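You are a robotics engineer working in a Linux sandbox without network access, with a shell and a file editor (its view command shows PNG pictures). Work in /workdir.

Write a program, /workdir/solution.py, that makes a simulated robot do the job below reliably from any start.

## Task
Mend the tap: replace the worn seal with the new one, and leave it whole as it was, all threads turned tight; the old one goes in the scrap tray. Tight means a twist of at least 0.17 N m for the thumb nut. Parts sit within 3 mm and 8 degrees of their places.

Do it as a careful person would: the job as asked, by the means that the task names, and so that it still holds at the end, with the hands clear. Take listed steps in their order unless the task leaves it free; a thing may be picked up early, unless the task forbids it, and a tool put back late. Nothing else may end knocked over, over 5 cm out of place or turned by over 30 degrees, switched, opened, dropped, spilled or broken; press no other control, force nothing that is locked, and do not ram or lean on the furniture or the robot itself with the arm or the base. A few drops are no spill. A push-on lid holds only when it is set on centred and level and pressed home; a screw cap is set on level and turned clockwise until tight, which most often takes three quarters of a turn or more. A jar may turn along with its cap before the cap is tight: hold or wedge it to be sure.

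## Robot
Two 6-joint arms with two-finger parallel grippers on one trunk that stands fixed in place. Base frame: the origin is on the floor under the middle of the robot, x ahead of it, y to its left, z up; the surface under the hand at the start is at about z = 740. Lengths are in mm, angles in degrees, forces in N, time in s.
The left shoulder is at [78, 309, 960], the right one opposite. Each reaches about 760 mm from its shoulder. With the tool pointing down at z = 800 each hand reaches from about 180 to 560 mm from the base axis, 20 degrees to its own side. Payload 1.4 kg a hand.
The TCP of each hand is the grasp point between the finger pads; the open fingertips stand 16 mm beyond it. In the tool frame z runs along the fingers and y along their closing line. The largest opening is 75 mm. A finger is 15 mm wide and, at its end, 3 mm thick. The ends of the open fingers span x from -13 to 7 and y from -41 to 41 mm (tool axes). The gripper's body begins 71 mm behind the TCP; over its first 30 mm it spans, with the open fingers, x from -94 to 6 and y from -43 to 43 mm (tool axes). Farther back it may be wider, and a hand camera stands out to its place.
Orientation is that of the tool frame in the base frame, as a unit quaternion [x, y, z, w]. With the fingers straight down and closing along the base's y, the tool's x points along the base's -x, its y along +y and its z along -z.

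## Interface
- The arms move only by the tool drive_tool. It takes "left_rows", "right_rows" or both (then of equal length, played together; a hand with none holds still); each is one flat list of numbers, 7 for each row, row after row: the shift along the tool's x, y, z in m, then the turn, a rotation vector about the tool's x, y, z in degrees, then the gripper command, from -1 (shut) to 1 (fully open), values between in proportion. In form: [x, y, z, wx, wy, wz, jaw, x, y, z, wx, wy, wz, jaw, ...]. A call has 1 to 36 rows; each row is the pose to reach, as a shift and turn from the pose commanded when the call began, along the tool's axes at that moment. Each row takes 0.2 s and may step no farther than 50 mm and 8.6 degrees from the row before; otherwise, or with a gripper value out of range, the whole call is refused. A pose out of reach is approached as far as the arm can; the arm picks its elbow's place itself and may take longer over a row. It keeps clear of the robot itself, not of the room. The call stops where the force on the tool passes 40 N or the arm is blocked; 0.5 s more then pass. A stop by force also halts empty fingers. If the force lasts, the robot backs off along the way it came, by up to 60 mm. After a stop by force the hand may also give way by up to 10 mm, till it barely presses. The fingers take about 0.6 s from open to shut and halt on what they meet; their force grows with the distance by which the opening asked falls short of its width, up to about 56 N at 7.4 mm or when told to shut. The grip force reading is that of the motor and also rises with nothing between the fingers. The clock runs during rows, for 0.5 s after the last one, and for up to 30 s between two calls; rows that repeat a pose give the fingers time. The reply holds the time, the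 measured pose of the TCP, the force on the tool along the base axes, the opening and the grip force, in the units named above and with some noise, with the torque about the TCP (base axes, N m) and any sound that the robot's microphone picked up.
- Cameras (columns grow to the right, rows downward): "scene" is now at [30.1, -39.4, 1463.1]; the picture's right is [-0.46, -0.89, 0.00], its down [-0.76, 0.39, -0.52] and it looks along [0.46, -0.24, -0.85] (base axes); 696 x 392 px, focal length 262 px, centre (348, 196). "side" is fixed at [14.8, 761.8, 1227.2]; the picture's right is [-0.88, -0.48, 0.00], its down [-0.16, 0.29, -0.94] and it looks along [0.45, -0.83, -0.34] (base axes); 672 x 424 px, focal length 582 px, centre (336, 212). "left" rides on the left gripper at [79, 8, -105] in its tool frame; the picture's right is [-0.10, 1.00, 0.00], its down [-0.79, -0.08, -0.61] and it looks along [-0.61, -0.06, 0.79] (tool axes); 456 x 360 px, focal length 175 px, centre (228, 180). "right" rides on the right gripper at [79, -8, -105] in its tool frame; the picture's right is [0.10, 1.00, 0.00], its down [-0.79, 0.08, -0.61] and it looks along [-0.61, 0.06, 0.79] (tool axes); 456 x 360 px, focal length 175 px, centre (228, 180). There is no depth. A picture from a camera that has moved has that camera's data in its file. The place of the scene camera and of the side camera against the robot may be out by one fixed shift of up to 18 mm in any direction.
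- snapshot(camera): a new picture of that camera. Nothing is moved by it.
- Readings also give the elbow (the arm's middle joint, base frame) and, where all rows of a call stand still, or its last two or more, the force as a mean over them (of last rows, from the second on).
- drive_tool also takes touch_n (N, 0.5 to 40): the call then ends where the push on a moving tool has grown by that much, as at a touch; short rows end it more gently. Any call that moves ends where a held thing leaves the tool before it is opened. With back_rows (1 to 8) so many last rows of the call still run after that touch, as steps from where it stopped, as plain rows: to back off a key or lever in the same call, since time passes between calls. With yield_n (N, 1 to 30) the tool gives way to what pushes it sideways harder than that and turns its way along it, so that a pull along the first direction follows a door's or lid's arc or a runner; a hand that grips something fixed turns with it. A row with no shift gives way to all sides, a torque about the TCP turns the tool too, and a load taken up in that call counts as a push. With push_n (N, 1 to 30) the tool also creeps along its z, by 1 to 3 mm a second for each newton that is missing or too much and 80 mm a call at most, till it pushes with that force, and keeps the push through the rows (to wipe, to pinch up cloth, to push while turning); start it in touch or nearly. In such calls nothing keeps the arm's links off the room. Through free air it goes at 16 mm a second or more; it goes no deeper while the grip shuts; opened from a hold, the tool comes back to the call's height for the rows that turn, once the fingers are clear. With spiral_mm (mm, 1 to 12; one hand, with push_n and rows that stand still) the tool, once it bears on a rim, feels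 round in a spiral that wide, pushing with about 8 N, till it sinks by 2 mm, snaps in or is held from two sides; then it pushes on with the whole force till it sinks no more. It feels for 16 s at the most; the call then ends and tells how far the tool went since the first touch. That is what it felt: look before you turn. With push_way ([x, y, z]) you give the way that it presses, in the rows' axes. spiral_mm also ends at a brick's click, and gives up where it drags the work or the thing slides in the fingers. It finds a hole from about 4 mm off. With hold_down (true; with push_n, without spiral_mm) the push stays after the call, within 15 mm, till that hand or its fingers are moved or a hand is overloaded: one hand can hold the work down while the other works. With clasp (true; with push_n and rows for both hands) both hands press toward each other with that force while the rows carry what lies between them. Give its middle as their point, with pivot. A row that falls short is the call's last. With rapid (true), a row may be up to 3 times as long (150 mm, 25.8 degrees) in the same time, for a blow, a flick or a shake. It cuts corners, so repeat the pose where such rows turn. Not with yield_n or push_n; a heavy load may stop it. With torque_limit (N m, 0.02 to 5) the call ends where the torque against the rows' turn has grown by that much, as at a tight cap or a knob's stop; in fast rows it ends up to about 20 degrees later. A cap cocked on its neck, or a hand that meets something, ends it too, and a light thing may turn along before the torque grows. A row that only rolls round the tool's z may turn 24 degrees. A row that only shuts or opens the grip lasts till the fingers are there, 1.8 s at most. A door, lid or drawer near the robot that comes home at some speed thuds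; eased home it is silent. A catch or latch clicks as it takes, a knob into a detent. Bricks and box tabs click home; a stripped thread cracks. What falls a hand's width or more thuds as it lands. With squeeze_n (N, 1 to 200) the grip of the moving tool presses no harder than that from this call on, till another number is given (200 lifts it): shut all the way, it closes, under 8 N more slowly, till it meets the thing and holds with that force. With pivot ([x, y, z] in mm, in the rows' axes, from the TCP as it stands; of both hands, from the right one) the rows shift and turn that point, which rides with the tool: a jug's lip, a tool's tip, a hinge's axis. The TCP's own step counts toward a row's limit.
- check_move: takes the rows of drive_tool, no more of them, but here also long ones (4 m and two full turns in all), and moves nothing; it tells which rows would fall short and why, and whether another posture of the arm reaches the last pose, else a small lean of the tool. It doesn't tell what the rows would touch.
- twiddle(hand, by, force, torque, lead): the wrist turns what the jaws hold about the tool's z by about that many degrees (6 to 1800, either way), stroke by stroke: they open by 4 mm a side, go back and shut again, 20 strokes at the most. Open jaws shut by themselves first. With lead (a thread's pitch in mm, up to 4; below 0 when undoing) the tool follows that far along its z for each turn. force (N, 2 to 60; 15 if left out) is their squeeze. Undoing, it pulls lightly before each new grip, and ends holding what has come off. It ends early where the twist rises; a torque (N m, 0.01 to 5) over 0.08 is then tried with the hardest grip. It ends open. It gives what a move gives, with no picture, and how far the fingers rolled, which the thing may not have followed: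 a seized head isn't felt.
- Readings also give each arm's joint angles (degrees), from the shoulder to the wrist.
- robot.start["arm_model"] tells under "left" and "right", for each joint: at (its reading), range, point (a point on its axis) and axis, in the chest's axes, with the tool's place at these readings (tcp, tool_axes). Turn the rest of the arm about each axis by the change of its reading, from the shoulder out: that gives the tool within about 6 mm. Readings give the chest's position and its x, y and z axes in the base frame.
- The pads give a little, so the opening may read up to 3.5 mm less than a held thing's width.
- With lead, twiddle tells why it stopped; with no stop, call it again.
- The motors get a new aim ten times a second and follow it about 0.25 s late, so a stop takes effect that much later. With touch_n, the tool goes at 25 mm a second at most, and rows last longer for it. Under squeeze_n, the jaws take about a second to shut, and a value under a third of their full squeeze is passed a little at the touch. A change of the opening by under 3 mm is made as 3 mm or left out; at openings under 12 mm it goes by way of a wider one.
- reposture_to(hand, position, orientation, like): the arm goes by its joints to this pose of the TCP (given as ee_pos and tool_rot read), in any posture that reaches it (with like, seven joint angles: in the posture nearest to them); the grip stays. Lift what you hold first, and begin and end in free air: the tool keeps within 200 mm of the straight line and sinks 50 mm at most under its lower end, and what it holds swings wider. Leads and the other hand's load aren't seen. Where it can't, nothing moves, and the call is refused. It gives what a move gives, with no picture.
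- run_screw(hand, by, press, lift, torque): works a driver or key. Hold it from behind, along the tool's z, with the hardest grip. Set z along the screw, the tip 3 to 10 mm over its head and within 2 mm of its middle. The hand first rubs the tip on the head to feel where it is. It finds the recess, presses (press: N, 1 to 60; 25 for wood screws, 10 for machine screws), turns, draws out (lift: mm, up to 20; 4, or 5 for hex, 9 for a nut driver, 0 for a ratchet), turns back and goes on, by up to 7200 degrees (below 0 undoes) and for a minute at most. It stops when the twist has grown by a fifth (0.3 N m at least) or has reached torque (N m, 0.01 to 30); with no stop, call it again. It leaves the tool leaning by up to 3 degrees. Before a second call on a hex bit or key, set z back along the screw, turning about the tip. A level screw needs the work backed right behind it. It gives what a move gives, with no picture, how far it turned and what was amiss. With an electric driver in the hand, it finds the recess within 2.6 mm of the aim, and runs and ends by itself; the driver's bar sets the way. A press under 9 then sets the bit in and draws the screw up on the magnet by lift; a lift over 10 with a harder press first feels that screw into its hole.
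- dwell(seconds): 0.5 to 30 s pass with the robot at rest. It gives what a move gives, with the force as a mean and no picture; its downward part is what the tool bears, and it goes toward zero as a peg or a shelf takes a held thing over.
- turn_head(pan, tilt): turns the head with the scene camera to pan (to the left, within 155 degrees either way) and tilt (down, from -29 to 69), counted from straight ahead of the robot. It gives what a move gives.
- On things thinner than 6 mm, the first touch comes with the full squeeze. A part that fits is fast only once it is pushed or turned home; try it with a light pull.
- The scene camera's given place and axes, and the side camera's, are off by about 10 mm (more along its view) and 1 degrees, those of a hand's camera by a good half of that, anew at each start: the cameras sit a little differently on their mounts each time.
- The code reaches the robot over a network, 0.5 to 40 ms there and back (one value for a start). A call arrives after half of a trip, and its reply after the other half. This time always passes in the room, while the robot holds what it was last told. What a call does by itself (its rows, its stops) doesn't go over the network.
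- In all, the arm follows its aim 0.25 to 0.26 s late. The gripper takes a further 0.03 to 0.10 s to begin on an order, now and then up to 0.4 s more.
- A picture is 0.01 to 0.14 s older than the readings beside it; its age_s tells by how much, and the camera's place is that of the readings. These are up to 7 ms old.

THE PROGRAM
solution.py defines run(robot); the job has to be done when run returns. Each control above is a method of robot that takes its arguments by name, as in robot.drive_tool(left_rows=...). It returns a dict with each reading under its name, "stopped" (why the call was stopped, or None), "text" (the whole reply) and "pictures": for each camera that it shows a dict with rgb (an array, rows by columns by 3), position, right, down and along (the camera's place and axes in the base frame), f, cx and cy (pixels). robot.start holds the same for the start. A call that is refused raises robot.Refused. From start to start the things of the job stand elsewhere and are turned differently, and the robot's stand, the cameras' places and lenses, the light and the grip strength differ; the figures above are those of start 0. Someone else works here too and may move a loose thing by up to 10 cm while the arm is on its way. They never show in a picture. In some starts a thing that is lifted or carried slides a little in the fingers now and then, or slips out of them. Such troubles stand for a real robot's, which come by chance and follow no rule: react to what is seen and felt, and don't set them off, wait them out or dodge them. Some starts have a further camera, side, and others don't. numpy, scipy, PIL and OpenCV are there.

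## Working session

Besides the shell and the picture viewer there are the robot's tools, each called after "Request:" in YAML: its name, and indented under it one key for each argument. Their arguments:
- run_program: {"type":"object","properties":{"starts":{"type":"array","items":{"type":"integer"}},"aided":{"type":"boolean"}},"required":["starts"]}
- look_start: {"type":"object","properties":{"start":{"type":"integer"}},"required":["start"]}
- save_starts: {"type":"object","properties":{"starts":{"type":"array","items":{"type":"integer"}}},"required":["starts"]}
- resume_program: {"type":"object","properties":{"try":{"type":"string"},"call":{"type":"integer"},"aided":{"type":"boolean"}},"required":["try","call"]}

Start 0 reads:
time: 0.0
left_ee_pos: [279.9, 431.2, 993.4]
left_tool_rot: [-0.003, 1.0, 0.0, -0.01]
left_force: [-0.1, -0.5, 0.1]
left_torque: [0.01, -0.02, -0.01]
left_opening: 75.0
left_grip_force: 0.1
left_joint angles: [-26.2, 5.8, 0.0, 95.6, 79.5, 90.5, -25.9]
left_elbow: [102.0, 321.1, 1223.0]
right_ee_pos: [298.6, -145.3, 994.9]
right_tool_rot: [-0.006, 1.0, 0.004, -0.001]
right_force: [0.0, -0.1, 0.0]
right_torque: [0.04, -0.01, 0.0]
right_opening: 75.0
right_grip_force: 0.0
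right_joint angles: [28.5, 10.9, 0.0, 89.3, 79.7, 89.5, 27.9]
right_elbow: [122.1, -267.0, 1218.9]
chest position: [0.0, -0.0, 960.1]
chest axes: [[1.0, 0.0004, 0.0], [-0.0004, 1.0, 0.0], [0.0, 0.0, 1.0]]
head pan, tilt: [-27.4, 58.5]
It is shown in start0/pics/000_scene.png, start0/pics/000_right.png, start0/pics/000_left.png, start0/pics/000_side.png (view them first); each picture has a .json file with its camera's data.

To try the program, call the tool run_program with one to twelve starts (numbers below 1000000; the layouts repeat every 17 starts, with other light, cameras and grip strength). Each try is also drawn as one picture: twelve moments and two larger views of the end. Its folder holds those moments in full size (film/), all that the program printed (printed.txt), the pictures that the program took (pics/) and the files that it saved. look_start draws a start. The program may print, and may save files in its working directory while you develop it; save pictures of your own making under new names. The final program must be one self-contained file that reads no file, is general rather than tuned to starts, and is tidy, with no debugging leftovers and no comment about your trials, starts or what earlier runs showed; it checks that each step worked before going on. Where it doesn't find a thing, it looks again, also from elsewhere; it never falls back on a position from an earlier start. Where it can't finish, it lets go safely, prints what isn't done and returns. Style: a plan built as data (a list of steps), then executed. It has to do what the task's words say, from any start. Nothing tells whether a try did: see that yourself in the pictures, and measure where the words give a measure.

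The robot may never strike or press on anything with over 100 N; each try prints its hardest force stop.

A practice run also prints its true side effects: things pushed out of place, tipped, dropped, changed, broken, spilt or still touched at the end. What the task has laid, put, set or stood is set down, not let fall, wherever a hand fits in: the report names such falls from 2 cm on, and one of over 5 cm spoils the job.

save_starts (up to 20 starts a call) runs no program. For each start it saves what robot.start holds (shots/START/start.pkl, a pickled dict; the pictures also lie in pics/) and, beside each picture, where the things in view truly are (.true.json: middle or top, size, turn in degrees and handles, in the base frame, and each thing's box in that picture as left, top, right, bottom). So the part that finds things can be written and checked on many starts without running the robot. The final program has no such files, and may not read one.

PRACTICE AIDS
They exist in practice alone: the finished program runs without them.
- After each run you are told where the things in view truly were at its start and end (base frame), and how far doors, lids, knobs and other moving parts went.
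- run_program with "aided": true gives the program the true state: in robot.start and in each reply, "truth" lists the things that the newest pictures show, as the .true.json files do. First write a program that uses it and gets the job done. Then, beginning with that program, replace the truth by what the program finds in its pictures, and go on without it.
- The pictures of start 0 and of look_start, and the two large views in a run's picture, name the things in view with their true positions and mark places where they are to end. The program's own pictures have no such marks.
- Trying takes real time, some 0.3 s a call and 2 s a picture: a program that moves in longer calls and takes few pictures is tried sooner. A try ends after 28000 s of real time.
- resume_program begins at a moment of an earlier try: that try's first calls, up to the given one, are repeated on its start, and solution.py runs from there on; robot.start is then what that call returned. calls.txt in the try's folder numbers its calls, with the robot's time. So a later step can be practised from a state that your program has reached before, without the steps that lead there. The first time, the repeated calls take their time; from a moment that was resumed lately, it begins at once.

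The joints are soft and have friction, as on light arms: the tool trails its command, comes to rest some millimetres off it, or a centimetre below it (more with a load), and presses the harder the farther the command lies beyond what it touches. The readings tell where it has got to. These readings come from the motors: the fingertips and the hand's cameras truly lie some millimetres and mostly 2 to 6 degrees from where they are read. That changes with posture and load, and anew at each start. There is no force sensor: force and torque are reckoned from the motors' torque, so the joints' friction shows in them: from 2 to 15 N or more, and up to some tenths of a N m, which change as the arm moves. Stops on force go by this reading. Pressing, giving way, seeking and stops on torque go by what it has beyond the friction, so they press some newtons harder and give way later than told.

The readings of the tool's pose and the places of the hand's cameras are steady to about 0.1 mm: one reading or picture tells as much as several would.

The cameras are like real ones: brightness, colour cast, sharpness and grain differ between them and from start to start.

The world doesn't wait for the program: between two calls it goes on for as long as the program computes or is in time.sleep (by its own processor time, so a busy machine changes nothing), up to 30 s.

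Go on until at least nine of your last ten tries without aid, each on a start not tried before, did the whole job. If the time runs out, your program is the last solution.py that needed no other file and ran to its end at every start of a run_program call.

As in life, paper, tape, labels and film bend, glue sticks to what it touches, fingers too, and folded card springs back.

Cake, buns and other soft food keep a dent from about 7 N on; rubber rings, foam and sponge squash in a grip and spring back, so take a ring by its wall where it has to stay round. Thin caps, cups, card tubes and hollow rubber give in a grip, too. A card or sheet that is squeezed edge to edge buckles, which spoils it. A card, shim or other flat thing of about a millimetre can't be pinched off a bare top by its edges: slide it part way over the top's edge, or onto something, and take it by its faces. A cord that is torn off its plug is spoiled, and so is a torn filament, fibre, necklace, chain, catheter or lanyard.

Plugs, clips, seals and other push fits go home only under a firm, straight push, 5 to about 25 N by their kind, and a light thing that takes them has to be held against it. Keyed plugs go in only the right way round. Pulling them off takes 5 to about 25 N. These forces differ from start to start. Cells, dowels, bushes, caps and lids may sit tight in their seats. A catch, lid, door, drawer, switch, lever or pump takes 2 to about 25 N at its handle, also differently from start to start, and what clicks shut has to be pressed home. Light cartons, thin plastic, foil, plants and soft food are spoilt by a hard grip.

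```bash
cd /workdir; ls -laR . | head -50; cat start0/pics/*.json; nproc; free -g; python3 -c "import cv2, scipy, numpy; print(cv2.__version__, scipy.__version__, numpy.__version__)"
```

```text
.:
total 16
drwxr-xr-x  4 agent agent 4096 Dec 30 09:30 .
drwxr-xr-x 22 root  root  4096 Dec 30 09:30 ..
drwxr-xr-x  2 agent agent 4096 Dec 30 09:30 pics
drwxr-xr-x  3 agent agent 4096 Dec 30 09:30 start0

./pics:
total 8
drwxr-xr-x 2 agent agent 4096 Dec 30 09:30 .
drwxr-xr-x 4 agent agent 4096 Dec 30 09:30 ..

./start0:
total 12
drwxr-xr-x 3 agent agent 4096 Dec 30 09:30 .
drwxr-xr-x 4 agent agent 4096 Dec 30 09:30 ..
drwxr-xr-x 2 agent agent 4096 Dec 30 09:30 pics

./start0/pics:
total 1336
drwxr-xr-x 2 agent agent   4096 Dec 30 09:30 .
drwxr-xr-x 3 agent agent   4096 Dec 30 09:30 ..
-rw-r--r-- 1 agent agent    198 Jan  1  1970 000_left.json
-rw-r--r-- 1 agent agent 221301 Jan  1  1970 000_left.png
-rw-r--r-- 1 agent agent    193 Jan  1  1970 000_right.json
-rw-r--r-- 1 agent agent 251738 Jan  1  1970 000_right.png
-rw-r--r-- 1 agent agent    196 Jan  1  1970 000_scene.json
-rw-r--r-- 1 agent agent 431042 Jan  1  1970 000_scene.png
-rw-r--r-- 1 agent agent    196 Jan  1  1970 000_side.json
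-rw-r--r-- 1 agent agent 427332 Jan  1  1970 000_side.png
{"position": [202.1, 438.9, 1099.9], "right": [0.0916, 0.9958, -0.0001], "down": [0.7983, -0.0734, 0.5977], "along": [0.5953, -0.0549, -0.8016], "f": 175.2, "cx": 228.0, "cy": 180.0, "age_s": 0.032}{"position": [220.3, -154.8, 1100.3], "right": [-0.11, 0.9939, 0.0101], "down": [0.787, 0.0809, 0.6116], "along": [0.607, 0.0753, -0.7911], "f": 175.2, "cx": 228.0, "cy": 180.0, "age_s": 0.048}{"position": [30.1, -39.4, 1463.1], "right": [-0.4605, -0.8877, 0.0], "down": [-0.7569, 0.3926, -0.5225], "along": [0.4638, -0.2406, -0.8526], "f": 262.4, "cx": 348.0, "cy": 196.0, "age_s": 0.046}{"position": [14.8, 761.8, 1227.2], "right": [-0.8765, -0.4813, 0.0], "down": [-0.1619, 0.2947, -0.9418], "along": [0.4533, -0.8255, -0.3363], "f": 582.5, "cx": 336.0, "cy": 212.0, "age_s": 0.064}2
               total        used        free      shared  buff/cache   available
Mem:               3           0           3           0           0           3
Swap:              0           0           0
4.12.0 1.16.1 2.3.5
```

View /workdir/start0/pics/000_scene.png

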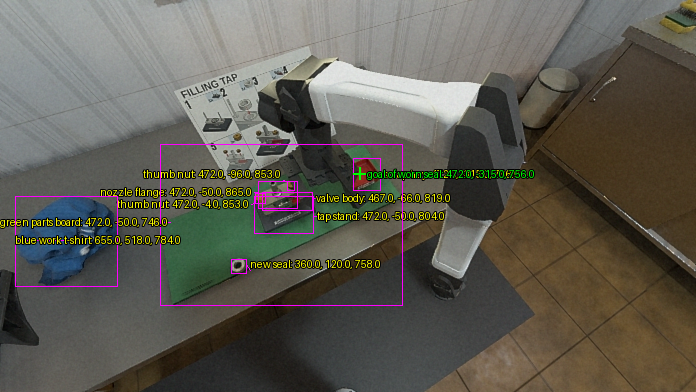

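View /workdir/start0/pics/000_right.png

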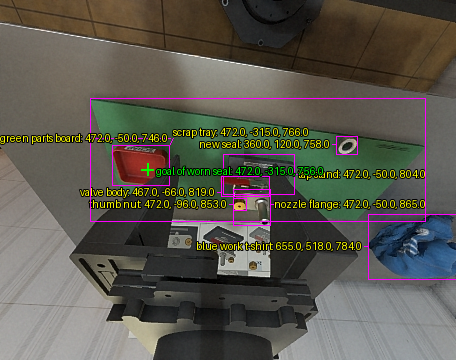

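View /workdir/start0/pics/000_left.png

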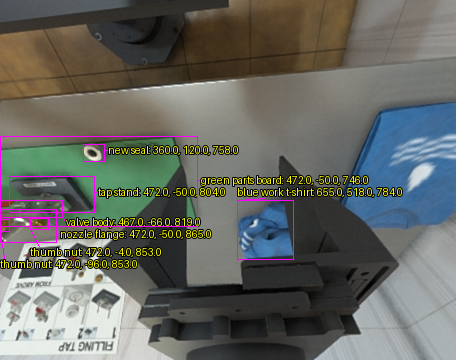

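View /workdir/start0/pics/000_side.png

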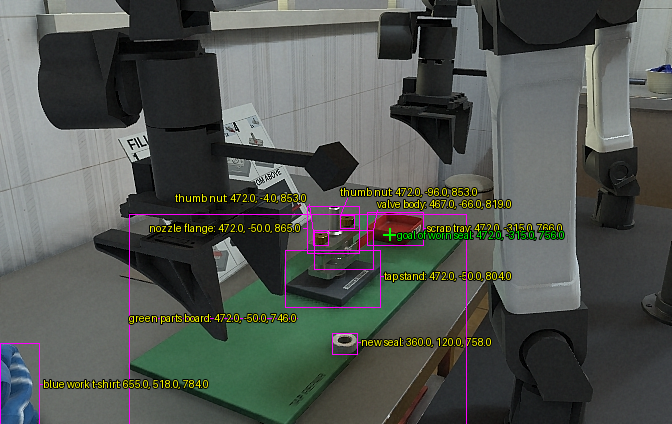

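Request:
save_starts:
  starts: [0,1,2,3,4,5,6,7,8,9,10,11,12,13,14,15,16]

```text
shots/0: start.pkl, pics/000_scene.true.json, pics/000_right.true.json, pics/000_left.true.json, pics/000_side.true.json
shots/1: start.pkl, pics/000_scene.true.json, pics/000_right.true.json, pics/000_left.true.json, pics/000_side.true.json
shots/2: start.pkl, pics/000_scene.true.json, pics/000_right.true.json, pics/000_left.true.json, pics/000_side.true.json
shots/3: start.pkl, pics/000_scene.true.json, pics/000_right.true.json, pics/000_left.true.json, pics/000_side.true.json
shots/4: start.pkl, pics/000_scene.true.json, pics/000_right.true.json, pics/000_left.true.json, pics/000_side.true.json
shots/5: start.pkl, pics/000_scene.true.json, pics/000_right.true.json, pics/000_left.true.json, pics/000_side.true.json
shots/6: start.pkl, pics/000_scene.true.json, pics/000_right.true.json, pics/000_left.true.json, pics/000_side.true.json
shots/7: start.pkl, pics/000_scene.true.json, pics/000_right.true.json, pics/000_left.true.json, pics/000_side.true.json
shots/8: start.pkl, pics/000_scene.true.json, pics/000_right.true.json, pics/000_left.true.json, pics/000_side.true.json
shots/9: start.pkl, pics/000_scene.true.json, pics/000_right.true.json, pics/000_left.true.json, pics/000_side.true.json
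shots/10: start.pkl, pics/000_scene.true.json, pics/000_right.true.json, pics/000_left.true.json, pics/000_side.true.json
shots/11: start.pkl, pics/000_scene.true.json, pics/000_right.true.json, pics/000_left.true.json, pics/000_side.true.json
shots/12: start.pkl, pics/000_scene.true.json, pics/000_right.true.json, pics/000_left.true.json, pics/000_side.true.json
shots/13: start.pkl, pics/000_scene.true.json, pics/000_right.true.json, pics/000_left.true.json, pics/000_side.true.json
shots/14: start.pkl, pics/000_scene.true.json, pics/000_right.true.json, pics/000_left.true.json, pics/000_side.true.json
shots/15: start.pkl, pics/000_scene.true.json, pics/000_right.true.json, pics/000_left.true.json, pics/000_side.true.json
shots/16: start.pkl, pics/000_scene.true.json, pics/000_right.true.json, pics/000_left.true.json, pics/000_side.true.json
```

```bash
cd /workdir; ls shots shots/0 shots/0/pics; cat shots/0/pics/000_scene.true.json; echo; python3 -c "
import pickle
s=pickle.load(open('shots/0/start.pkl','rb'))
for k,v in s.items():
    if k=='pictures':
        for c,p in v.items(): print(c,{a:(b.shape if hasattr(b,'shape') else b) for a,b in p.items()})
    else: print(k,':',v)
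"
```

```text
shots:
0
1
10
11
12
13
14
15
16
2
3
4
5
6
7
8
9

shots/0:
pics
start.pkl

shots/0/pics:
000_left.json
000_left.png
000_left.true.json
000_right.json
000_right.png
000_right.true.json
000_scene.json
000_scene.png
000_scene.true.json
000_side.json
000_side.png
000_side.true.json
{"time_s": 0.0, "things": [{"name": "new seal", "centre": [360.0, 120.0, 758.0], "size": [36.0, 36.0, 12.0], "yaw": 81.0, "tilt": 0, "foot_top_z": [752.0, 764.0], "box": [231, 259, 246, 273]}, {"name": "valve body", "centre": [467.0, -66.0, 819.0], "size": [144.0, 58.0, 34.0], "yaw": -90.0, "tilt": 0, "foot_top_z": [802.0, 836.0], "box": [262, 192, 312, 210]}, {"name": "nozzle flange", "centre": [472.0, -50.0, 865.0], "size": [112.0, 46.0, 59.0], "yaw": -90.0, "tilt": 0, "foot_top_z": [836.0, 895.0], "box": [258, 181, 297, 208]}, {"name": "thumb nut", "centre": [472.0, -4.0, 853.0], "size": [25.0, 25.0, 16.0], "yaw": -90.0, "tilt": 0, "foot_top_z": [845.0, 861.0], "box": [255, 193, 265, 203]}, {"name": "thumb nut", "centre": [472.0, -96.0, 853.0], "size": [25.0, 25.0, 16.0], "yaw": -90.0, "tilt": 0, "foot_top_z": [845.0, 861.0], "box": [287, 181, 294, 190]}, {"name": "tap scrap", "top": [472.0, -315.0, 756.0], "size": [104.0, 84.0], "yaw": -90.0}, {"name": "tap stand", "centre": [472.0, -50.0, 804.0], "size": [150.0, 110.0, 104.0], "yaw": -90.0, "tilt": 0, "foot_top_z": [752.0, 856.0], "box": [254, 196, 313, 233]}, {"name": "green parts board", "centre": [472.0, -50.0, 746.0], "size": [700.0, 260.0, 12.0], "yaw": -90.0, "tilt": 0, "foot_top_z": [740.0, 752.0], "box": [160, 144, 402, 305]}, {"name": "scrap tray", "centre": [472.0, -315.0, 766.0], "size": [110.0, 90.0, 28.0], "yaw": -90.0, "tilt": 0, "foot_top_z": [752.0, 780.0], "box": [353, 158, 380, 190]}, {"name": "blue work t-shirt",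 "centre": [655.0, 518.0, 784.0], "corners": [[570.0, 619.0, 742.0], [592.0, 442.0, 801.0], [746.0, 446.0, 743.0], [719.0, 665.0, 747.0]], "top_z": 884.0, "own_corners": [[749.0, 527.0, 745.0], [644.0, 499.0, 742.0], [735.0, 647.0, 752.0], [724.0, 458.0, 741.0]], "lies_open": 0.12, "neck": [544.0, 550.0, 745.0], "box": [15, 196, 117, 286]}]}
stopped : None
text : time: 0.0
left_ee_pos: [279.9, 431.2, 993.4]
left_tool_rot: [-0.003, 1.0, 0.0, -0.01]
left_force: [-0.1, -0.5, 0.1]
left_torque: [0.01, -0.02, -0.01]
left_opening: 75.0
left_grip_force: 0.1
left_joint angles: [-26.2, 5.8, 0.0, 95.6, 79.5, 90.5, -25.9]
left_elbow: [102.0, 321.1, 1223.0]
right_ee_pos: [298.6, -145.3, 994.9]
right_tool_rot: [-0.006, 1.0, 0.004, -0.001]
right_force: [0.0, -0.1, 0.0]
right_torque: [0.04, -0.01, 0.0]
right_opening: 75.0
right_grip_force: 0.0
right_joint angles: [28.5, 10.9, 0.0, 89.3, 79.7, 89.5, 27.9]
right_elbow: [122.1, -267.0, 1218.9]
chest position: [0.0, -0.0, 960.1]
chest axes: [[1.0, 0.0004, 0.0], [-0.0004, 1.0, 0.0], [0.0, 0.0, 1.0]]
head pan, tilt: [-27.4, 58.5]
time : 0.0
left_ee_pos : [279.9, 431.2, 993.4]
left_tool_rot : [-0.003, 1.0, 0.0, -0.01]
left_force : [-0.1, -0.5, 0.1]
left_torque : [0.01, -0.02, -0.01]
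left_opening : 75.0
left_grip_force : 0.1
left_joint angles : [-26.2, 5.8, 0.0, 95.6, 79.5, 90.5, -25.9]
left_elbow : [102.0, 321.1, 1223.0]
right_ee_pos : [298.6, -145.3, 994.9]
right_tool_rot : [-0.006, 1.0, 0.004, -0.001]
right_force : [0.0, -0.1, 0.0]
right_torque : [0.04, -0.01, 0.0]
right_opening : 75.0
right_grip_force : 0.0
right_joint angles : [28.5, 10.9, 0.0, 89.3, 79.7, 89.5, 27.9]
right_elbow : [122.1, -267.0, 1218.9]
chest position : [0.0, -0.0, 960.1]
chest axes : [[1.0, 0.0004, 0.0], [-0.0004, 1.0, 0.0], [0.0, 0.0, 1.0]]
head pan, tilt : [-27.4, 58.5]
scene {'position': (3,), 'right': (3,), 'down': (3,), 'along': (3,), 'f': 262.4, 'cx': 348.0, 'cy': 196.0, 'age_s': 0.046, 'rgb': (392, 696, 3)}
right {'position': (3,), 'right': (3,), 'down': (3,), 'along': (3,), 'f': 175.2, 'cx': 228.0, 'cy': 180.0, 'age_s': 0.048, 'rgb': (360, 456, 3)}
left {'position': (3,), 'right': (3,), 'down': (3,), 'along': (3,), 'f': 175.2, 'cx': 228.0, 'cy': 180.0, 'age_s': 0.032, 'rgb': (360, 456, 3)}
side {'position': (3,), 'right': (3,), 'down': (3,), 'along': (3,), 'f': 582.5, 'cx': 336.0, 'cy': 212.0, 'age_s': 0.064, 'rgb': (424, 672, 3)}
arm_model : {'left': {'at': [-26.15, 5.82, 0.01, 95.64, 79.48, 90.45, -25.88], 'range': [[-148.0, 173.0], [-88.0, 118.0], [0.0, 0.0], [2.0, 175.0], [-88.0, 88.0], [2.0, 178.0], [-118.0, 118.0]], 'point': [[60.0, 300.0, -40.9], [78.0, 308.8, 0.0], [78.0, 308.8, 0.0], [102.0, 320.6, 262.6], [328.2, 431.7, 272.7], [362.6, 448.6, 198.1], [326.5, 431.2, 163.5]], 'axis': [[0.0, 0.0, -1.0], [-0.4408, 0.8976, 0.0], [0.0, 0.0, 0.0], [-0.4408, 0.8976, 0.0], [-0.4408, 0.8976, 0.0], [0.8975, 0.4407, -0.0166], [0.0184, 0.0002, 0.9998]], 'slides': [False, False, False, False, False, False, False], 'tcp': [280.1, 430.9, 33.3], 'tool_axes': [[-0.9998, -0.0048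, 0.0184], [-0.0048, 1.0, -0.0001], [-0.0184, -0.0002, -0.9998]]}, 'right': {'at': [28.51, 10.91, 0.0, 89.25, 79.72, 89.5, 27.86], 'range': [[-148.0, 173.0], [-88.0, 118.0], [0.0, 0.0], [2.0, 175.0], [-88.0, 88.0], [2.0, 178.0], [-118.0, 118.0]], 'point': [[60.0, -300.0, -40.9], [77.6, -290.4, 0.0], [77.6, -290.4, 0.0], [121.5, -266.6, 259.2], [342.7, -146.4, 275.0], [377.6, -127.5, 201.1], [342.8, -146.1, 165.7]], 'axis': [[0.0, 0.0, 1.0], [-0.4773, 0.8787, 0.0], [0.0, 0.0, 0.0], [-0.4773, 0.8787, 0.0], [-0.4773, 0.8787, 0.0], [-0.8787, -0.4773, -0.002], [-0.0024, 0.0086, -1.0]], 'slides': [False, False, False, False, False, False, False], 'tcp': [298.5, -145.4, 34.9], 'tool_axes': [[-0.9999, -0.0113, 0.0023], [-0.0113, 0.9999, 0.0086], [-0.0024, 0.0086, -1.0]]}}
```

```bash
cd /workdir; python3 -c "
import pickle,json,glob
for i in range(17):
    s=pickle.load(open(f'shots/{i}/start.pkl','rb'))
    print('==',i,list(s['pictures']), 'L',s['left_ee_pos'],'R',s['right_ee_pos'],s['head pan, tilt'], 'f',[p['f'] for p in s['pictures'].values()])
    seen={}
    for f in glob.glob(f'shots/{i}/pics/*.true.json'):
        for t in json.load(open(f))['things']:
            seen[(t['name'],tuple(t.get('centre',t.get('top'))))]=t
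    for k,t in sorted(seen.items()):
        print('   ',k,t.get('size'),t.get('yaw'))
"
```

```text
== 0 ['scene', 'right', 'left', 'side'] L [279.9, 431.2, 993.4] R [298.6, -145.3, 994.9] [-27.4, 58.5] f [262.4, 175.2, 175.2, 582.5]
    ('blue work t-shirt', (655.0, 518.0, 784.0)) None None
    ('green parts board', (472.0, -50.0, 746.0)) [700.0, 260.0, 12.0] -90.0
    ('new seal', (360.0, 120.0, 758.0)) [36.0, 36.0, 12.0] 81.0
    ('nozzle flange', (472.0, -50.0, 865.0)) [112.0, 46.0, 59.0] -90.0
    ('scrap tray', (472.0, -315.0, 766.0)) [110.0, 90.0, 28.0] -90.0
    ('tap scrap', (472.0, -315.0, 756.0)) [104.0, 84.0] -90.0
    ('tap stand', (472.0, -50.0, 804.0)) [150.0, 110.0, 104.0] -90.0
    ('thumb nut', (472.0, -96.0, 853.0)) [25.0, 25.0, 16.0] -90.0
    ('thumb nut', (472.0, -4.0, 853.0)) [25.0, 25.0, 16.0] -90.0
    ('valve body', (467.0, -66.0, 819.0)) [144.0, 58.0, 34.0] -90.0
== 1 ['scene', 'right', 'left', 'side'] L [326.2, 223.9, 994.7] R [266.6, -49.5, 994.8] [16.8, 55.7] f [236.8, 175.2, 175.2, 582.5]
    ('green parts board', (472.0, 100.0, 746.0)) [700.0, 260.0, 12.0] -90.0
    ('new seal', (377.0, 297.0, 758.0)) [36.0, 36.0, 12.0] 131.0
    ('nozzle flange', (472.0, 100.0, 865.0)) [112.0, 46.0, 59.0] -90.0
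    ('scrap tray', (472.0, -165.0, 766.0)) [110.0, 90.0, 28.0] -90.0
    ('tap scrap', (472.0, -165.0, 756.0)) [104.0, 84.0] -90.0
    ('tap stand', (472.0, 100.0, 804.0)) [150.0, 110.0, 104.0] -90.0
    ('thumb nut', (472.0, 54.0, 853.0)) [25.0, 25.0, 16.0] -90.0
    ('thumb nut', (472.0, 146.0, 853.0)) [25.0, 25.0, 16.0] -90.0
    ('valve body', (466.0, 84.0, 819.0)) [144.0, 58.0, 34.0] -90.0
== 2 ['scene', 'right', 'left', 'side'] L [260.7, 73.5, 1020.1] R [284.0, -174.1, 994.6] [-9.9, 51.8] f [262.1, 175.2, 175.2, 574.0]
    ('green parts board', (472.0, -50.0, 746.0)) [700.0, 260.0, 12.0] -90.0
    ('new seal', (510.0, 184.0, 758.0)) [36.0, 36.0, 12.0] 136.0
    ('nozzle flange', (472.0, -50.0, 865.0)) [112.0, 46.0, 59.0] -90.0
    ('scrap tray', (472.0, -315.0, 766.0)) [110.0, 90.0, 28.0] -90.0
    ('tap scrap', (472.0, -315.0, 756.0)) [104.0, 84.0] -90.0
    ('tap stand', (472.0, -50.0, 804.0)) [150.0, 110.0, 104.0] -90.0
    ('thumb nut', (472.0, -96.0, 853.0)) [25.0, 25.0, 16.0] -90.0
    ('thumb nut', (472.0, -4.0, 853.0)) [25.0, 25.0, 16.0] -90.0
    ('valve body', (467.0, -66.0, 819.0)) [144.0, 58.0, 34.0] -90.0
== 3 ['scene', 'right', 'left', 'side'] L [288.9, 174.2, 994.6] R [259.5, -85.8, 1022.9] [9.1, 58.5] f [278.7, 175.2, 175.2, 582.5]
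    ('green parts board', (472.0, 50.0, 746.0)) [700.0, 260.0, 12.0] -90.0
    ('new seal', (543.0, 260.0, 758.0)) [36.0, 36.0, 12.0] -7.0
    ('nozzle flange', (472.0, 50.0, 865.0)) [112.0, 46.0, 59.0] -90.0
    ('scrap tray', (472.0, -215.0, 766.0)) [110.0, 90.0, 28.0] -90.0
    ('tap scrap', (472.0, -215.0, 756.0)) [104.0, 84.0] -90.0
    ('tap stand', (472.0, 50.0, 804.0)) [150.0, 110.0, 104.0] -90.0
    ('thumb nut', (472.0, 4.0, 853.0)) [25.0, 25.0, 16.0] -90.0
    ('thumb nut', (472.0, 96.0, 853.0)) [25.0, 25.0, 16.0] -90.0
    ('valve body', (466.0, 34.0, 819.0)) [144.0, 58.0, 34.0] -90.0
== 4 ['scene', 'right', 'left', 'side'] L [325.4, 225.7, 994.0] R [266.3, -56.7, 994.9] [-3.2, 57.8] f [279.6, 175.2, 175.2, 582.5]
    ('green parts board', (472.0, 100.0, 746.0)) [700.0, 260.0, 12.0] -90.0
    ('new seal', (496.0, 292.0, 758.0)) [36.0, 36.0, 12.0] -136.0
    ('nozzle flange', (472.0, 100.0, 865.0)) [112.0, 46.0, 59.0] -90.0
    ('scrap tray', (472.0, -165.0, 766.0)) [110.0, 90.0, 28.0] -90.0
    ('tap leaflet', (740.0, 169.0, 873.0)) [420.0, 193.0, 265.0] -91.0
    ('tap scrap', (472.0, -165.0, 756.0)) [104.0, 84.0] -90.0
    ('tap stand', (472.0, 100.0, 804.0)) [150.0, 110.0, 104.0] -90.0
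    ('thumb nut', (472.0, 54.0, 853.0)) [25.0, 25.0, 16.0] -90.0
    ('thumb nut', (472.0, 146.0, 853.0)) [25.0, 25.0, 16.0] -90.0
    ('valve body', (466.0, 84.0, 819.0)) [144.0, 58.0, 34.0] -90.0
== 5 ['scene', 'right', 'left', 'side'] L [283.7, 175.2, 994.9] R [265.9, -74.1, 997.4] [10.3, 57.4] f [277.8, 175.2, 175.2, 549.1]
    ('green parts board', (472.0, 100.0, 746.0)) [700.0, 260.0, 12.0] -90.0
    ('new seal', (408.0, 346.0, 758.0)) [36.0, 36.0, 12.0] 13.0
    ('nozzle flange', (472.0, 100.0, 865.0)) [112.0, 46.0, 59.0] -90.0
    ('scrap tray', (472.0, -165.0, 766.0)) [110.0, 90.0, 28.0] -90.0
    ('tap scrap', (472.0, -165.0, 756.0)) [104.0, 84.0] -90.0
    ('tap stand', (472.0, 100.0, 804.0)) [150.0, 110.0, 104.0] -90.0
    ('thumb nut', (472.0, 54.0, 853.0)) [25.0, 25.0, 16.0] -90.0
    ('thumb nut', (472.0, 146.0, 853.0)) [25.0, 25.0, 16.0] -90.0
    ('valve body', (466.0, 84.0, 819.0)) [144.0, 58.0, 34.0] -90.0
== 6 ['scene', 'right', 'left', 'side'] L [313.4, 122.1, 995.0] R [285.3, -173.9, 993.8] [-5.7, 57.6] f [308.0, 175.2, 175.2, 582.5]
    ('green parts board', (472.0, -50.0, 746.0)) [700.0, 260.0, 12.0] -90.0
    ('new seal', (407.0, 200.0, 758.0)) [36.0, 36.0, 12.0] -119.0
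    ('nozzle flange', (472.0, -50.0, 865.0)) [112.0, 46.0, 59.0] -90.0
    ('scrap tray', (472.0, -315.0, 766.0)) [110.0, 90.0, 28.0] -90.0
    ('tap scrap', (472.0, -315.0, 756.0)) [104.0, 84.0] -90.0
    ('tap stand', (472.0, -50.0, 804.0)) [150.0, 110.0, 104.0] -90.0
    ('thumb nut', (472.0, -96.0, 853.0)) [25.0, 25.0, 16.0] -90.0
    ('thumb nut', (472.0, -4.0, 853.0)) [25.0, 25.0, 16.0] -90.0
    ('valve body', (467.0, -66.0, 819.0)) [144.0, 58.0, 34.0] -90.0
== 7 ['scene', 'right', 'left', 'side'] L [302.1, 138.4, 994.4] R [292.6, -158.9, 994.6] [0.3, 59.2] f [295.4, 175.2, 175.2, 582.5]
    ('green parts board', (422.0, 0.0, 746.0)) [700.0, 260.0, 12.0] -90.0
    ('new seal', (441.0, 214.0, 758.0)) [36.0, 36.0, 12.0] -37.0
    ('nozzle flange', (422.0, 0.0, 865.0)) [112.0, 46.0, 59.0] -90.0
    ('scrap tray', (422.0, -265.0, 766.0)) [110.0, 90.0, 28.0] -90.0
    ('tap scrap', (422.0, -265.0, 756.0)) [104.0, 84.0] -90.0
    ('tap stand', (422.0, 0.0, 804.0)) [150.0, 110.0, 104.0] -90.0
    ('thumb nut', (422.0, -46.0, 853.0)) [25.0, 25.0, 16.0] -90.0
    ('thumb nut', (422.0, 46.0, 853.0)) [25.0, 25.0, 16.0] -90.0
    ('valve body', (416.0, -16.0, 819.0)) [144.0, 58.0, 34.0] -90.0
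== 8 ['scene', 'right', 'left', 'side'] L [286.0, 175.1, 1031.2] R [261.5, -81.3, 994.6] [-6.6, 58.0] f [266.5, 175.2, 175.2, 582.5]
    ('green parts board', (522.0, 50.0, 746.0)) [700.0, 260.0, 12.0] -90.0
    ('new seal', (418.0, 232.0, 758.0)) [36.0, 36.0, 12.0] 6.0
    ('nozzle flange', (522.0, 50.0, 865.0)) [112.0, 46.0, 59.0] -90.0
    ('scrap tray', (522.0, -215.0, 766.0)) [110.0, 90.0, 28.0] -90.0
    ('tap scrap', (522.0, -215.0, 756.0)) [104.0, 84.0] -90.0
    ('tap stand', (522.0, 50.0, 804.0)) [150.0, 110.0, 104.0] -90.0
    ('thumb nut', (522.0, 4.0, 853.0)) [25.0, 25.0, 16.0] -90.0
    ('thumb nut', (522.0, 96.0, 853.0)) [25.0, 25.0, 16.0] -90.0
    ('valve body', (516.0, 34.0, 819.0)) [144.0, 58.0, 34.0] -90.0
== 9 ['scene', 'right', 'left', 'side'] L [285.5, 175.3, 995.2] R [264.9, -65.6, 994.5] [10.8, 52.7] f [264.4, 175.2, 175.2, 582.5]
    ('green parts board', (522.0, 100.0, 746.0)) [700.0, 260.0, 12.0] -90.0
    ('new seal', (565.0, 325.0, 758.0)) [36.0, 36.0, 12.0] 72.0
    ('nozzle flange', (522.0, 100.0, 865.0)) [112.0, 46.0, 59.0] -90.0
    ('scrap tray', (522.0, -165.0, 766.0)) [110.0, 90.0, 28.0] -90.0
    ('tap scrap', (522.0, -165.0, 756.0)) [104.0, 84.0] -90.0
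    ('tap stand', (522.0, 100.0, 804.0)) [150.0, 110.0, 104.0] -90.0
    ('thumb nut', (522.0, 54.0, 853.0)) [25.0, 25.0, 16.0] -90.0
    ('thumb nut', (522.0, 146.0, 853.0)) [25.0, 25.0, 16.0] -90.0
    ('valve body', (516.0, 84.0, 819.0)) [144.0, 58.0, 34.0] -90.0
== 10 ['scene', 'right', 'left', 'side'] L [298.9, 155.1, 995.2] R [263.1, -73.3, 994.8] [7.8, 57.4] f [253.3, 175.2, 175.2, 582.5]
    ('green parts board', (522.0, 50.0, 746.0)) [700.0, 260.0, 12.0] -90.0
    ('new seal', (449.0, 273.0, 758.0)) [36.0, 36.0, 12.0] -24.0
    ('nozzle flange', (522.0, 50.0, 865.0)) [112.0, 46.0, 59.0] -90.0
    ('scrap tray', (522.0, -215.0, 766.0)) [110.0, 90.0, 28.0] -90.0
    ('tap scrap', (522.0, -215.0, 756.0)) [104.0, 84.0] -90.0
    ('tap stand', (522.0, 50.0, 804.0)) [150.0, 110.0, 104.0] -90.0
    ('thumb nut', (522.0, 4.0, 853.0)) [25.0, 25.0, 16.0] -90.0
    ('thumb nut', (522.0, 96.0, 853.0)) [25.0, 25.0, 16.0] -90.0
    ('valve body', (516.0, 34.0, 819.0)) [144.0, 58.0, 34.0] -90.0
== 11 ['scene', 'right', 'left', 'side'] L [290.8, 163.7, 1030.8] R [310.6, -120.8, 995.1] [-11.9, 61.1] f [314.9, 175.2, 175.2, 582.5]
    ('green parts board', (422.0, 50.0, 746.0)) [700.0, 260.0, 12.0] -90.0
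    ('new seal', (424.0, 202.0, 758.0)) [36.0, 36.0, 12.0] -169.0
    ('nozzle flange', (422.0, 50.0, 865.0)) [112.0, 46.0, 59.0] -90.0
    ('scrap tray', (422.0, -215.0, 766.0)) [110.0, 90.0, 28.0] -90.0
    ('tap scrap', (422.0, -215.0, 756.0)) [104.0, 84.0] -90.0
    ('tap stand', (422.0, 50.0, 804.0)) [150.0, 110.0, 104.0] -90.0
    ('thumb nut', (422.0, 4.0, 853.0)) [25.0, 25.0, 16.0] -90.0
    ('thumb nut', (422.0, 96.0, 853.0)) [25.0, 25.0, 16.0] -90.0
    ('valve body', (416.0, 34.0, 819.0)) [144.0, 58.0, 34.0] -90.0
== 12 ['scene', 'right', 'left', 'side'] L [297.3, 156.4, 996.8] R [251.0, -103.9, 1027.4] [4.3, 57.0] f [238.2, 175.2, 175.2, 506.5]
    ('green parts board', (422.0, 50.0, 746.0)) [700.0, 260.0, 12.0] -90.0
    ('new seal', (329.0, 276.0, 758.0)) [36.0, 36.0, 12.0] -150.0
    ('nozzle flange', (422.0, 50.0, 865.0)) [112.0, 46.0, 59.0] -90.0
    ('scrap tray', (422.0, -215.0, 766.0)) [110.0, 90.0, 28.0] -90.0
    ('tap scrap', (422.0, -215.0, 756.0)) [104.0, 84.0] -90.0
    ('tap stand', (422.0, 50.0, 804.0)) [150.0, 110.0, 104.0] -90.0
    ('thumb nut', (422.0, 4.0, 853.0)) [25.0, 25.0, 16.0] -90.0
    ('thumb nut', (422.0, 96.0, 853.0)) [25.0, 25.0, 16.0] -90.0
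    ('valve body', (416.0, 34.0, 819.0)) [144.0, 58.0, 34.0] -90.0
== 13 ['scene', 'right', 'left', 'side'] L [285.0, 175.5, 994.4] R [260.4, -81.6, 994.5] [4.9, 46.2] f [237.1, 175.2, 175.2, 528.1]
    ('green parts board', (472.0, 100.0, 746.0)) [700.0, 260.0, 12.0] -90.0
    ('new seal', (370.0, 288.0, 758.0)) [36.0, 36.0, 12.0] 23.0
    ('nozzle flange', (472.0, 100.0, 865.0)) [112.0, 46.0, 59.0] -90.0
    ('scrap tray', (472.0, -165.0, 766.0)) [110.0, 90.0, 28.0] -90.0
    ('tap scrap', (472.0, -165.0, 756.0)) [104.0, 84.0] -90.0
    ('tap stand', (472.0, 100.0, 804.0)) [150.0, 110.0, 104.0] -90.0
    ('thumb nut', (472.0, 54.0, 853.0)) [25.0, 25.0, 16.0] -90.0
    ('thumb nut', (472.0, 146.0, 853.0)) [25.0, 25.0, 16.0] -90.0
    ('valve body', (466.0, 84.0, 819.0)) [144.0, 58.0, 34.0] -90.0
== 14 ['scene', 'right', 'left', 'side'] L [255.5, 100.7, 1019.1] R [325.4, -223.7, 995.0] [-7.1, 58.7] f [254.9, 175.2, 175.2, 582.5]
    ('green parts board', (472.0, -50.0, 746.0)) [700.0, 260.0, 12.0] -90.0
    ('new seal', (382.0, 117.0, 758.0)) [36.0, 36.0, 12.0] -117.0
    ('nozzle flange', (472.0, -50.0, 865.0)) [112.0, 46.0, 59.0] -90.0
    ('scrap tray', (472.0, -315.0, 766.0)) [110.0, 90.0, 28.0] -90.0
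    ('tap scrap', (472.0, -315.0, 756.0)) [104.0, 84.0] -90.0
    ('tap stand', (472.0, -50.0, 804.0)) [150.0, 110.0, 104.0] -90.0
    ('thumb nut', (472.0, -96.0, 853.0)) [25.0, 25.0, 16.0] -90.0
    ('thumb nut', (472.0, -4.0, 853.0)) [25.0, 25.0, 16.0] -90.0
    ('valve body', (466.0, -66.0, 819.0)) [144.0, 58.0, 34.0] -90.0
== 15 ['scene', 'right', 'left', 'side'] L [296.9, 149.8, 995.1] R [312.6, -115.2, 994.8] [-7.0, 58.4] f [317.1, 175.2, 175.2, 582.5]
    ('green parts board', (472.0, 50.0, 746.0)) [700.0, 260.0, 12.0] -90.0
    ('new seal', (462.0, 249.0, 758.0)) [36.0, 36.0, 12.0] 39.0
    ('nozzle flange', (472.0, 50.0, 865.0)) [112.0, 46.0, 59.0] -90.0
    ('scrap tray', (472.0, -215.0, 766.0)) [110.0, 90.0, 28.0] -90.0
    ('tap scrap', (472.0, -215.0, 756.0)) [104.0, 84.0] -90.0
    ('tap stand', (472.0, 50.0, 804.0)) [150.0, 110.0, 104.0] -90.0
    ('thumb nut', (472.0, 4.0, 853.0)) [25.0, 25.0, 16.0] -90.0
    ('thumb nut', (472.0, 96.0, 853.0)) [25.0, 25.0, 16.0] -90.0
    ('valve body', (466.0, 34.0, 819.0)) [144.0, 58.0, 34.0] -90.0
== 16 ['scene', 'right', 'left', 'side'] L [323.2, 231.6, 994.6] R [263.3, -80.6, 994.9] [1.4, 58.1] f [288.0, 175.2, 175.2, 582.5]
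    ('green parts board', (422.0, 100.0, 746.0)) [700.0, 260.0, 12.0] -90.0
    ('new seal', (453.0, 295.0, 758.0)) [36.0, 36.0, 12.0] 57.0
    ('nozzle flange', (422.0, 100.0, 865.0)) [112.0, 46.0, 59.0] -90.0
    ('scrap tray', (422.0, -165.0, 766.0)) [110.0, 90.0, 28.0] -90.0
    ('tap scrap', (422.0, -165.0, 756.0)) [104.0, 84.0] -90.0
    ('tap stand', (422.0, 100.0, 804.0)) [150.0, 110.0, 104.0] -90.0
    ('thumb nut', (422.0, 54.0, 853.0)) [25.0, 25.0, 16.0] -90.0
    ('thumb nut', (422.0, 146.0, 853.0)) [25.0, 25.0, 16.0] -90.0
    ('valve body', (416.0, 84.0, 819.0)) [144.0, 58.0, 34.0] -90.0
```

```bash
cd /workdir; python3 -c "
import pickle,numpy as np
from PIL import Image
ims=[]
for i in range(17):
    s=pickle.load(open(f'shots/{i}/start.pkl','rb'))
    ims.append(s['pictures']['scene']['rgb'])
ims.append(np.zeros_like(ims[0]))
for k in range(3):
    sub=ims[k*6:k*6+6]
    Image.fromarray(np.vstack([np.hstack(sub[j*2:j*2+2]) for j in range(3)])).save(f'pics/scenes{k}.png')
"
```

```text
(no output)
```

View /workdir/pics/scenes0.png

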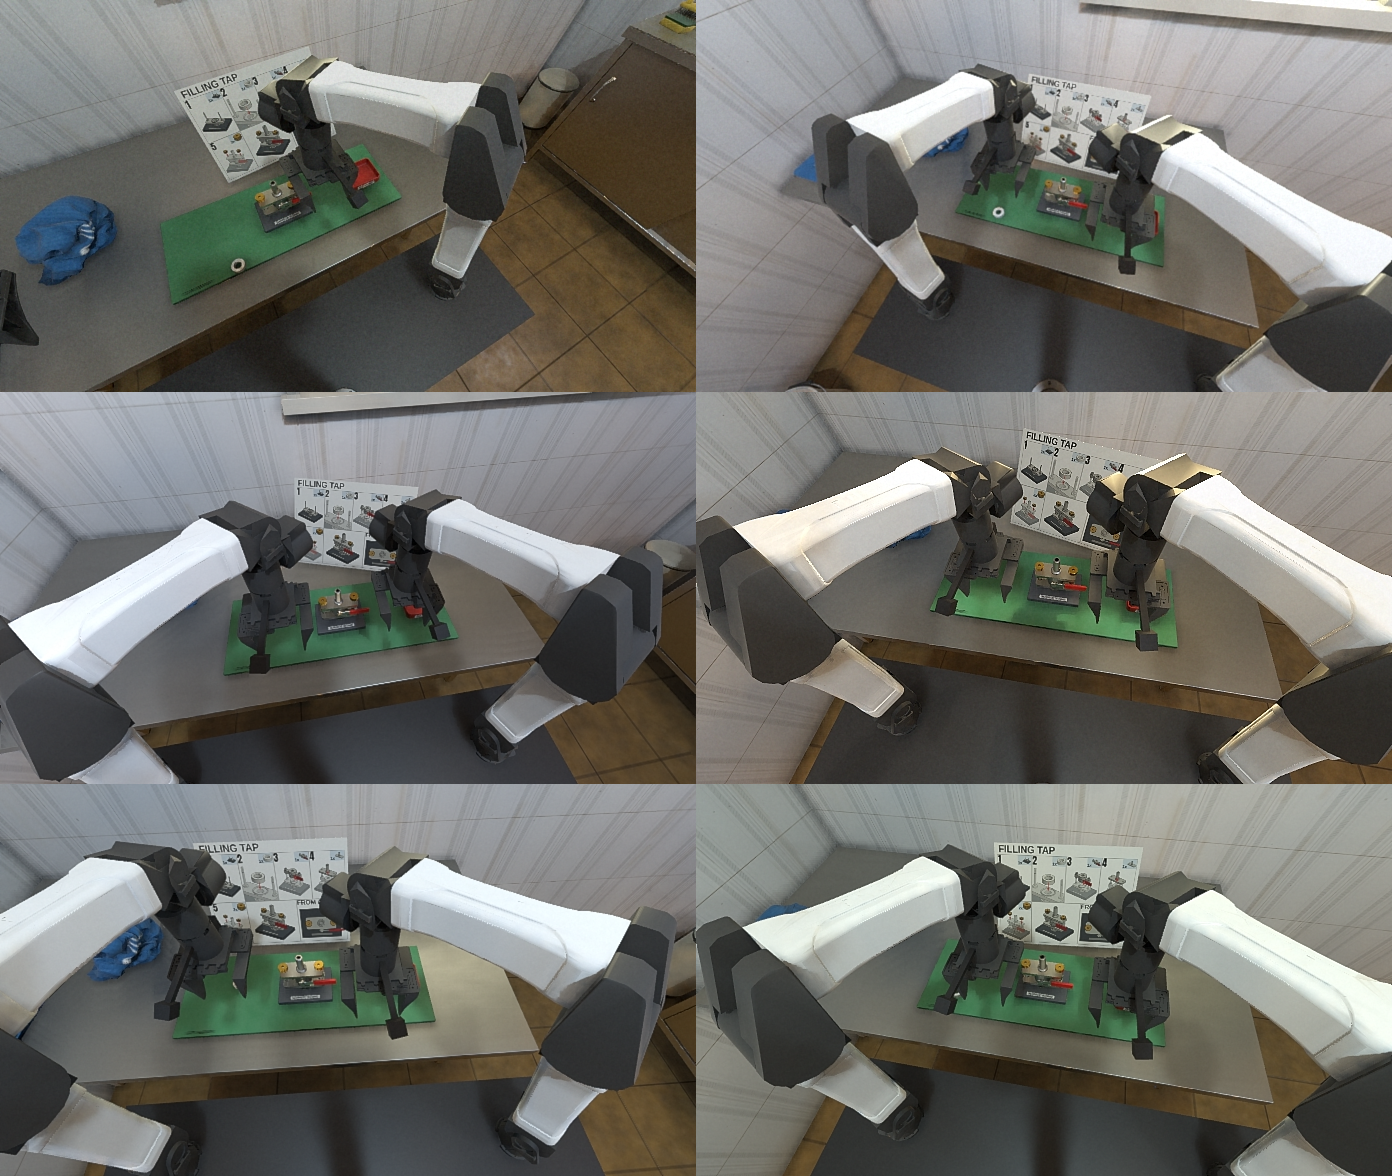

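View /workdir/pics/scenes1.png

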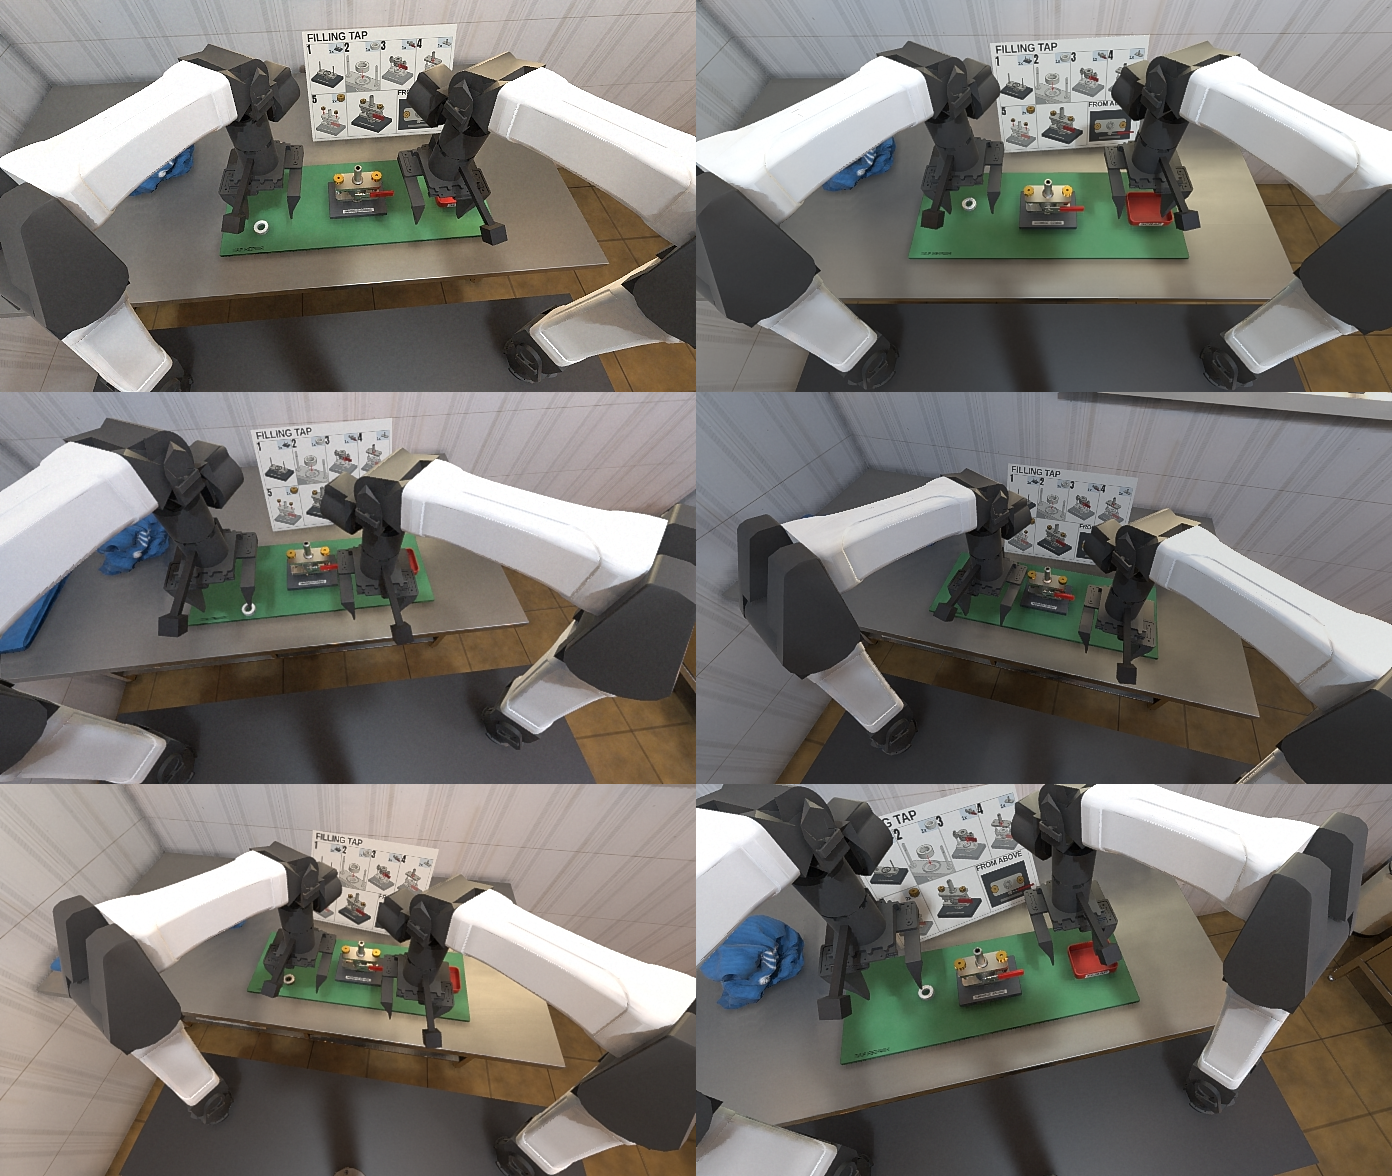

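```bash
mkdir -p /workdir/dev; cd /workdir; cat > dev/lib0.py <<'EOF'
import numpy as np, cv2, pickle, json, time
from scipy.spatial.transform import Rotation as Rot
from PIL import Image
DOWN = np.diag([-1.0, 1.0, -1.0])
def Rz(a): return Rot.from_euler('z', a, degrees=True).as_matrix()
def Ry(a): return Rot.from_euler('y', a, degrees=True).as_matrix()
def Rx(a): return Rot.from_euler('x', a, degrees=True).as_matrix()
class Arm:
    def __init__(s, robot, side):
        s.robot, s.side = robot, side
        s.take(robot.start)
        s.cp, s.cR = s.p.copy(), s.R.copy()
        s.jaw = 1.0
    def take(s, r):
        s.r = r
        s.p = np.array(r[s.side+'_ee_pos'], float)
        s.R = Rot.from_quat(r[s.side+'_tool_rot']).as_matrix()
        s.f = np.array(r[s.side+'_force'], float)
        s.t = np.array(r[s.side+'_torque'], float)
        s.open = r[s.side+'_opening']
    def rows(s, p, R, jaw, step=30, astep=7, hold=0):
        d = s.cR.T @ (np.array(p, float) - s.cp)
        w = Rot.from_matrix(s.cR.T @ R).as_rotvec(degrees=True)
        n = max(1, int(np.ceil(max(np.linalg.norm(d)/step, np.linalg.norm(w)/astep))))
        rows = []
        for i in list(range(1, n+1)) + [n]*hold:
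            rows += list(d*i/n/1000) + list(w*i/n) + [jaw]
        return [float(x) for x in rows]
    def move(s, p, R=None, jaw=None, step=30, astep=7, hold=0, **kw):
        if R is None: R = s.cR
        if jaw is not None: s.jaw = jaw
        r = s.robot.drive_tool(**{s.side+'_rows': s.rows(p, R, s.jaw, step, astep, hold)}, **kw)
        s.take(r)
        s.cp, s.cR = np.array(p, float), R.copy()
        return r
    def show(s, tag=''):
        print(tag, s.side, 'cmd', s.cp.round(1), 'meas', s.p.round(1), 'rot err', Rot.from_matrix(s.R @ s.cR.T).as_rotvec(degrees=True).round(2), 'F', s.f, 'T', s.t, 'open', s.open, 'stopped', s.r['stopped'], 'J', s.r[s.side+'_joint angles'])
def thing(r, name):
    return [t for t in r['truth'] if t['name'] == name]
EOF
cat dev/lib0.py > solution.py; cat >> solution.py <<'EOF'
def run(robot):
    print(robot.start['truth'])
    L, R = Arm(robot,'left'), Arm(robot,'right')
    c = np.array(thing(robot.start,'tap stand')[0]['centre'])
    r = L.move([300, 380, 1000], DOWN); L.show(); print(r['text']); print(r.keys(), r['pictures'].keys())
    r = R.move([300, -330, 1000], DOWN); R.show()
    r = robot.turn_head(pan=0, tilt=45); print(r['text'], r['pictures'].keys())
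    robot.snapshot(camera='scene')
    # leaflet
    for y in (c[1]+120, c[1]+0, c[1]-90):
        r = R.move([600, y, 930], Ry(-15)@DOWN); R.show()
        r = robot.snapshot(camera='right')
    print(r['text'])
    for p in ([c[0], c[1], 960], [c[0]-20, c[1], 925], [c[0]+50, c[1], 930]):
        r = R.move(p, DOWN); R.show()
        r = robot.snapshot(camera='right')
    r = R.move([c[0]-20, c[1]-60, 960], DOWN); R.show()
    r = R.move([c[0]-90, c[1], 860], DOWN); R.show()
    r = robot.snapshot(camera='right')
    r = R.move([c[0]-90, c[1], 800], DOWN); R.show()
    r = robot.snapshot(camera='right')
    print(r['truth'])
    r = R.move([c[0]-120, c[1], 960], DOWN); R.show()
EOF
```

```text
(no output)
```

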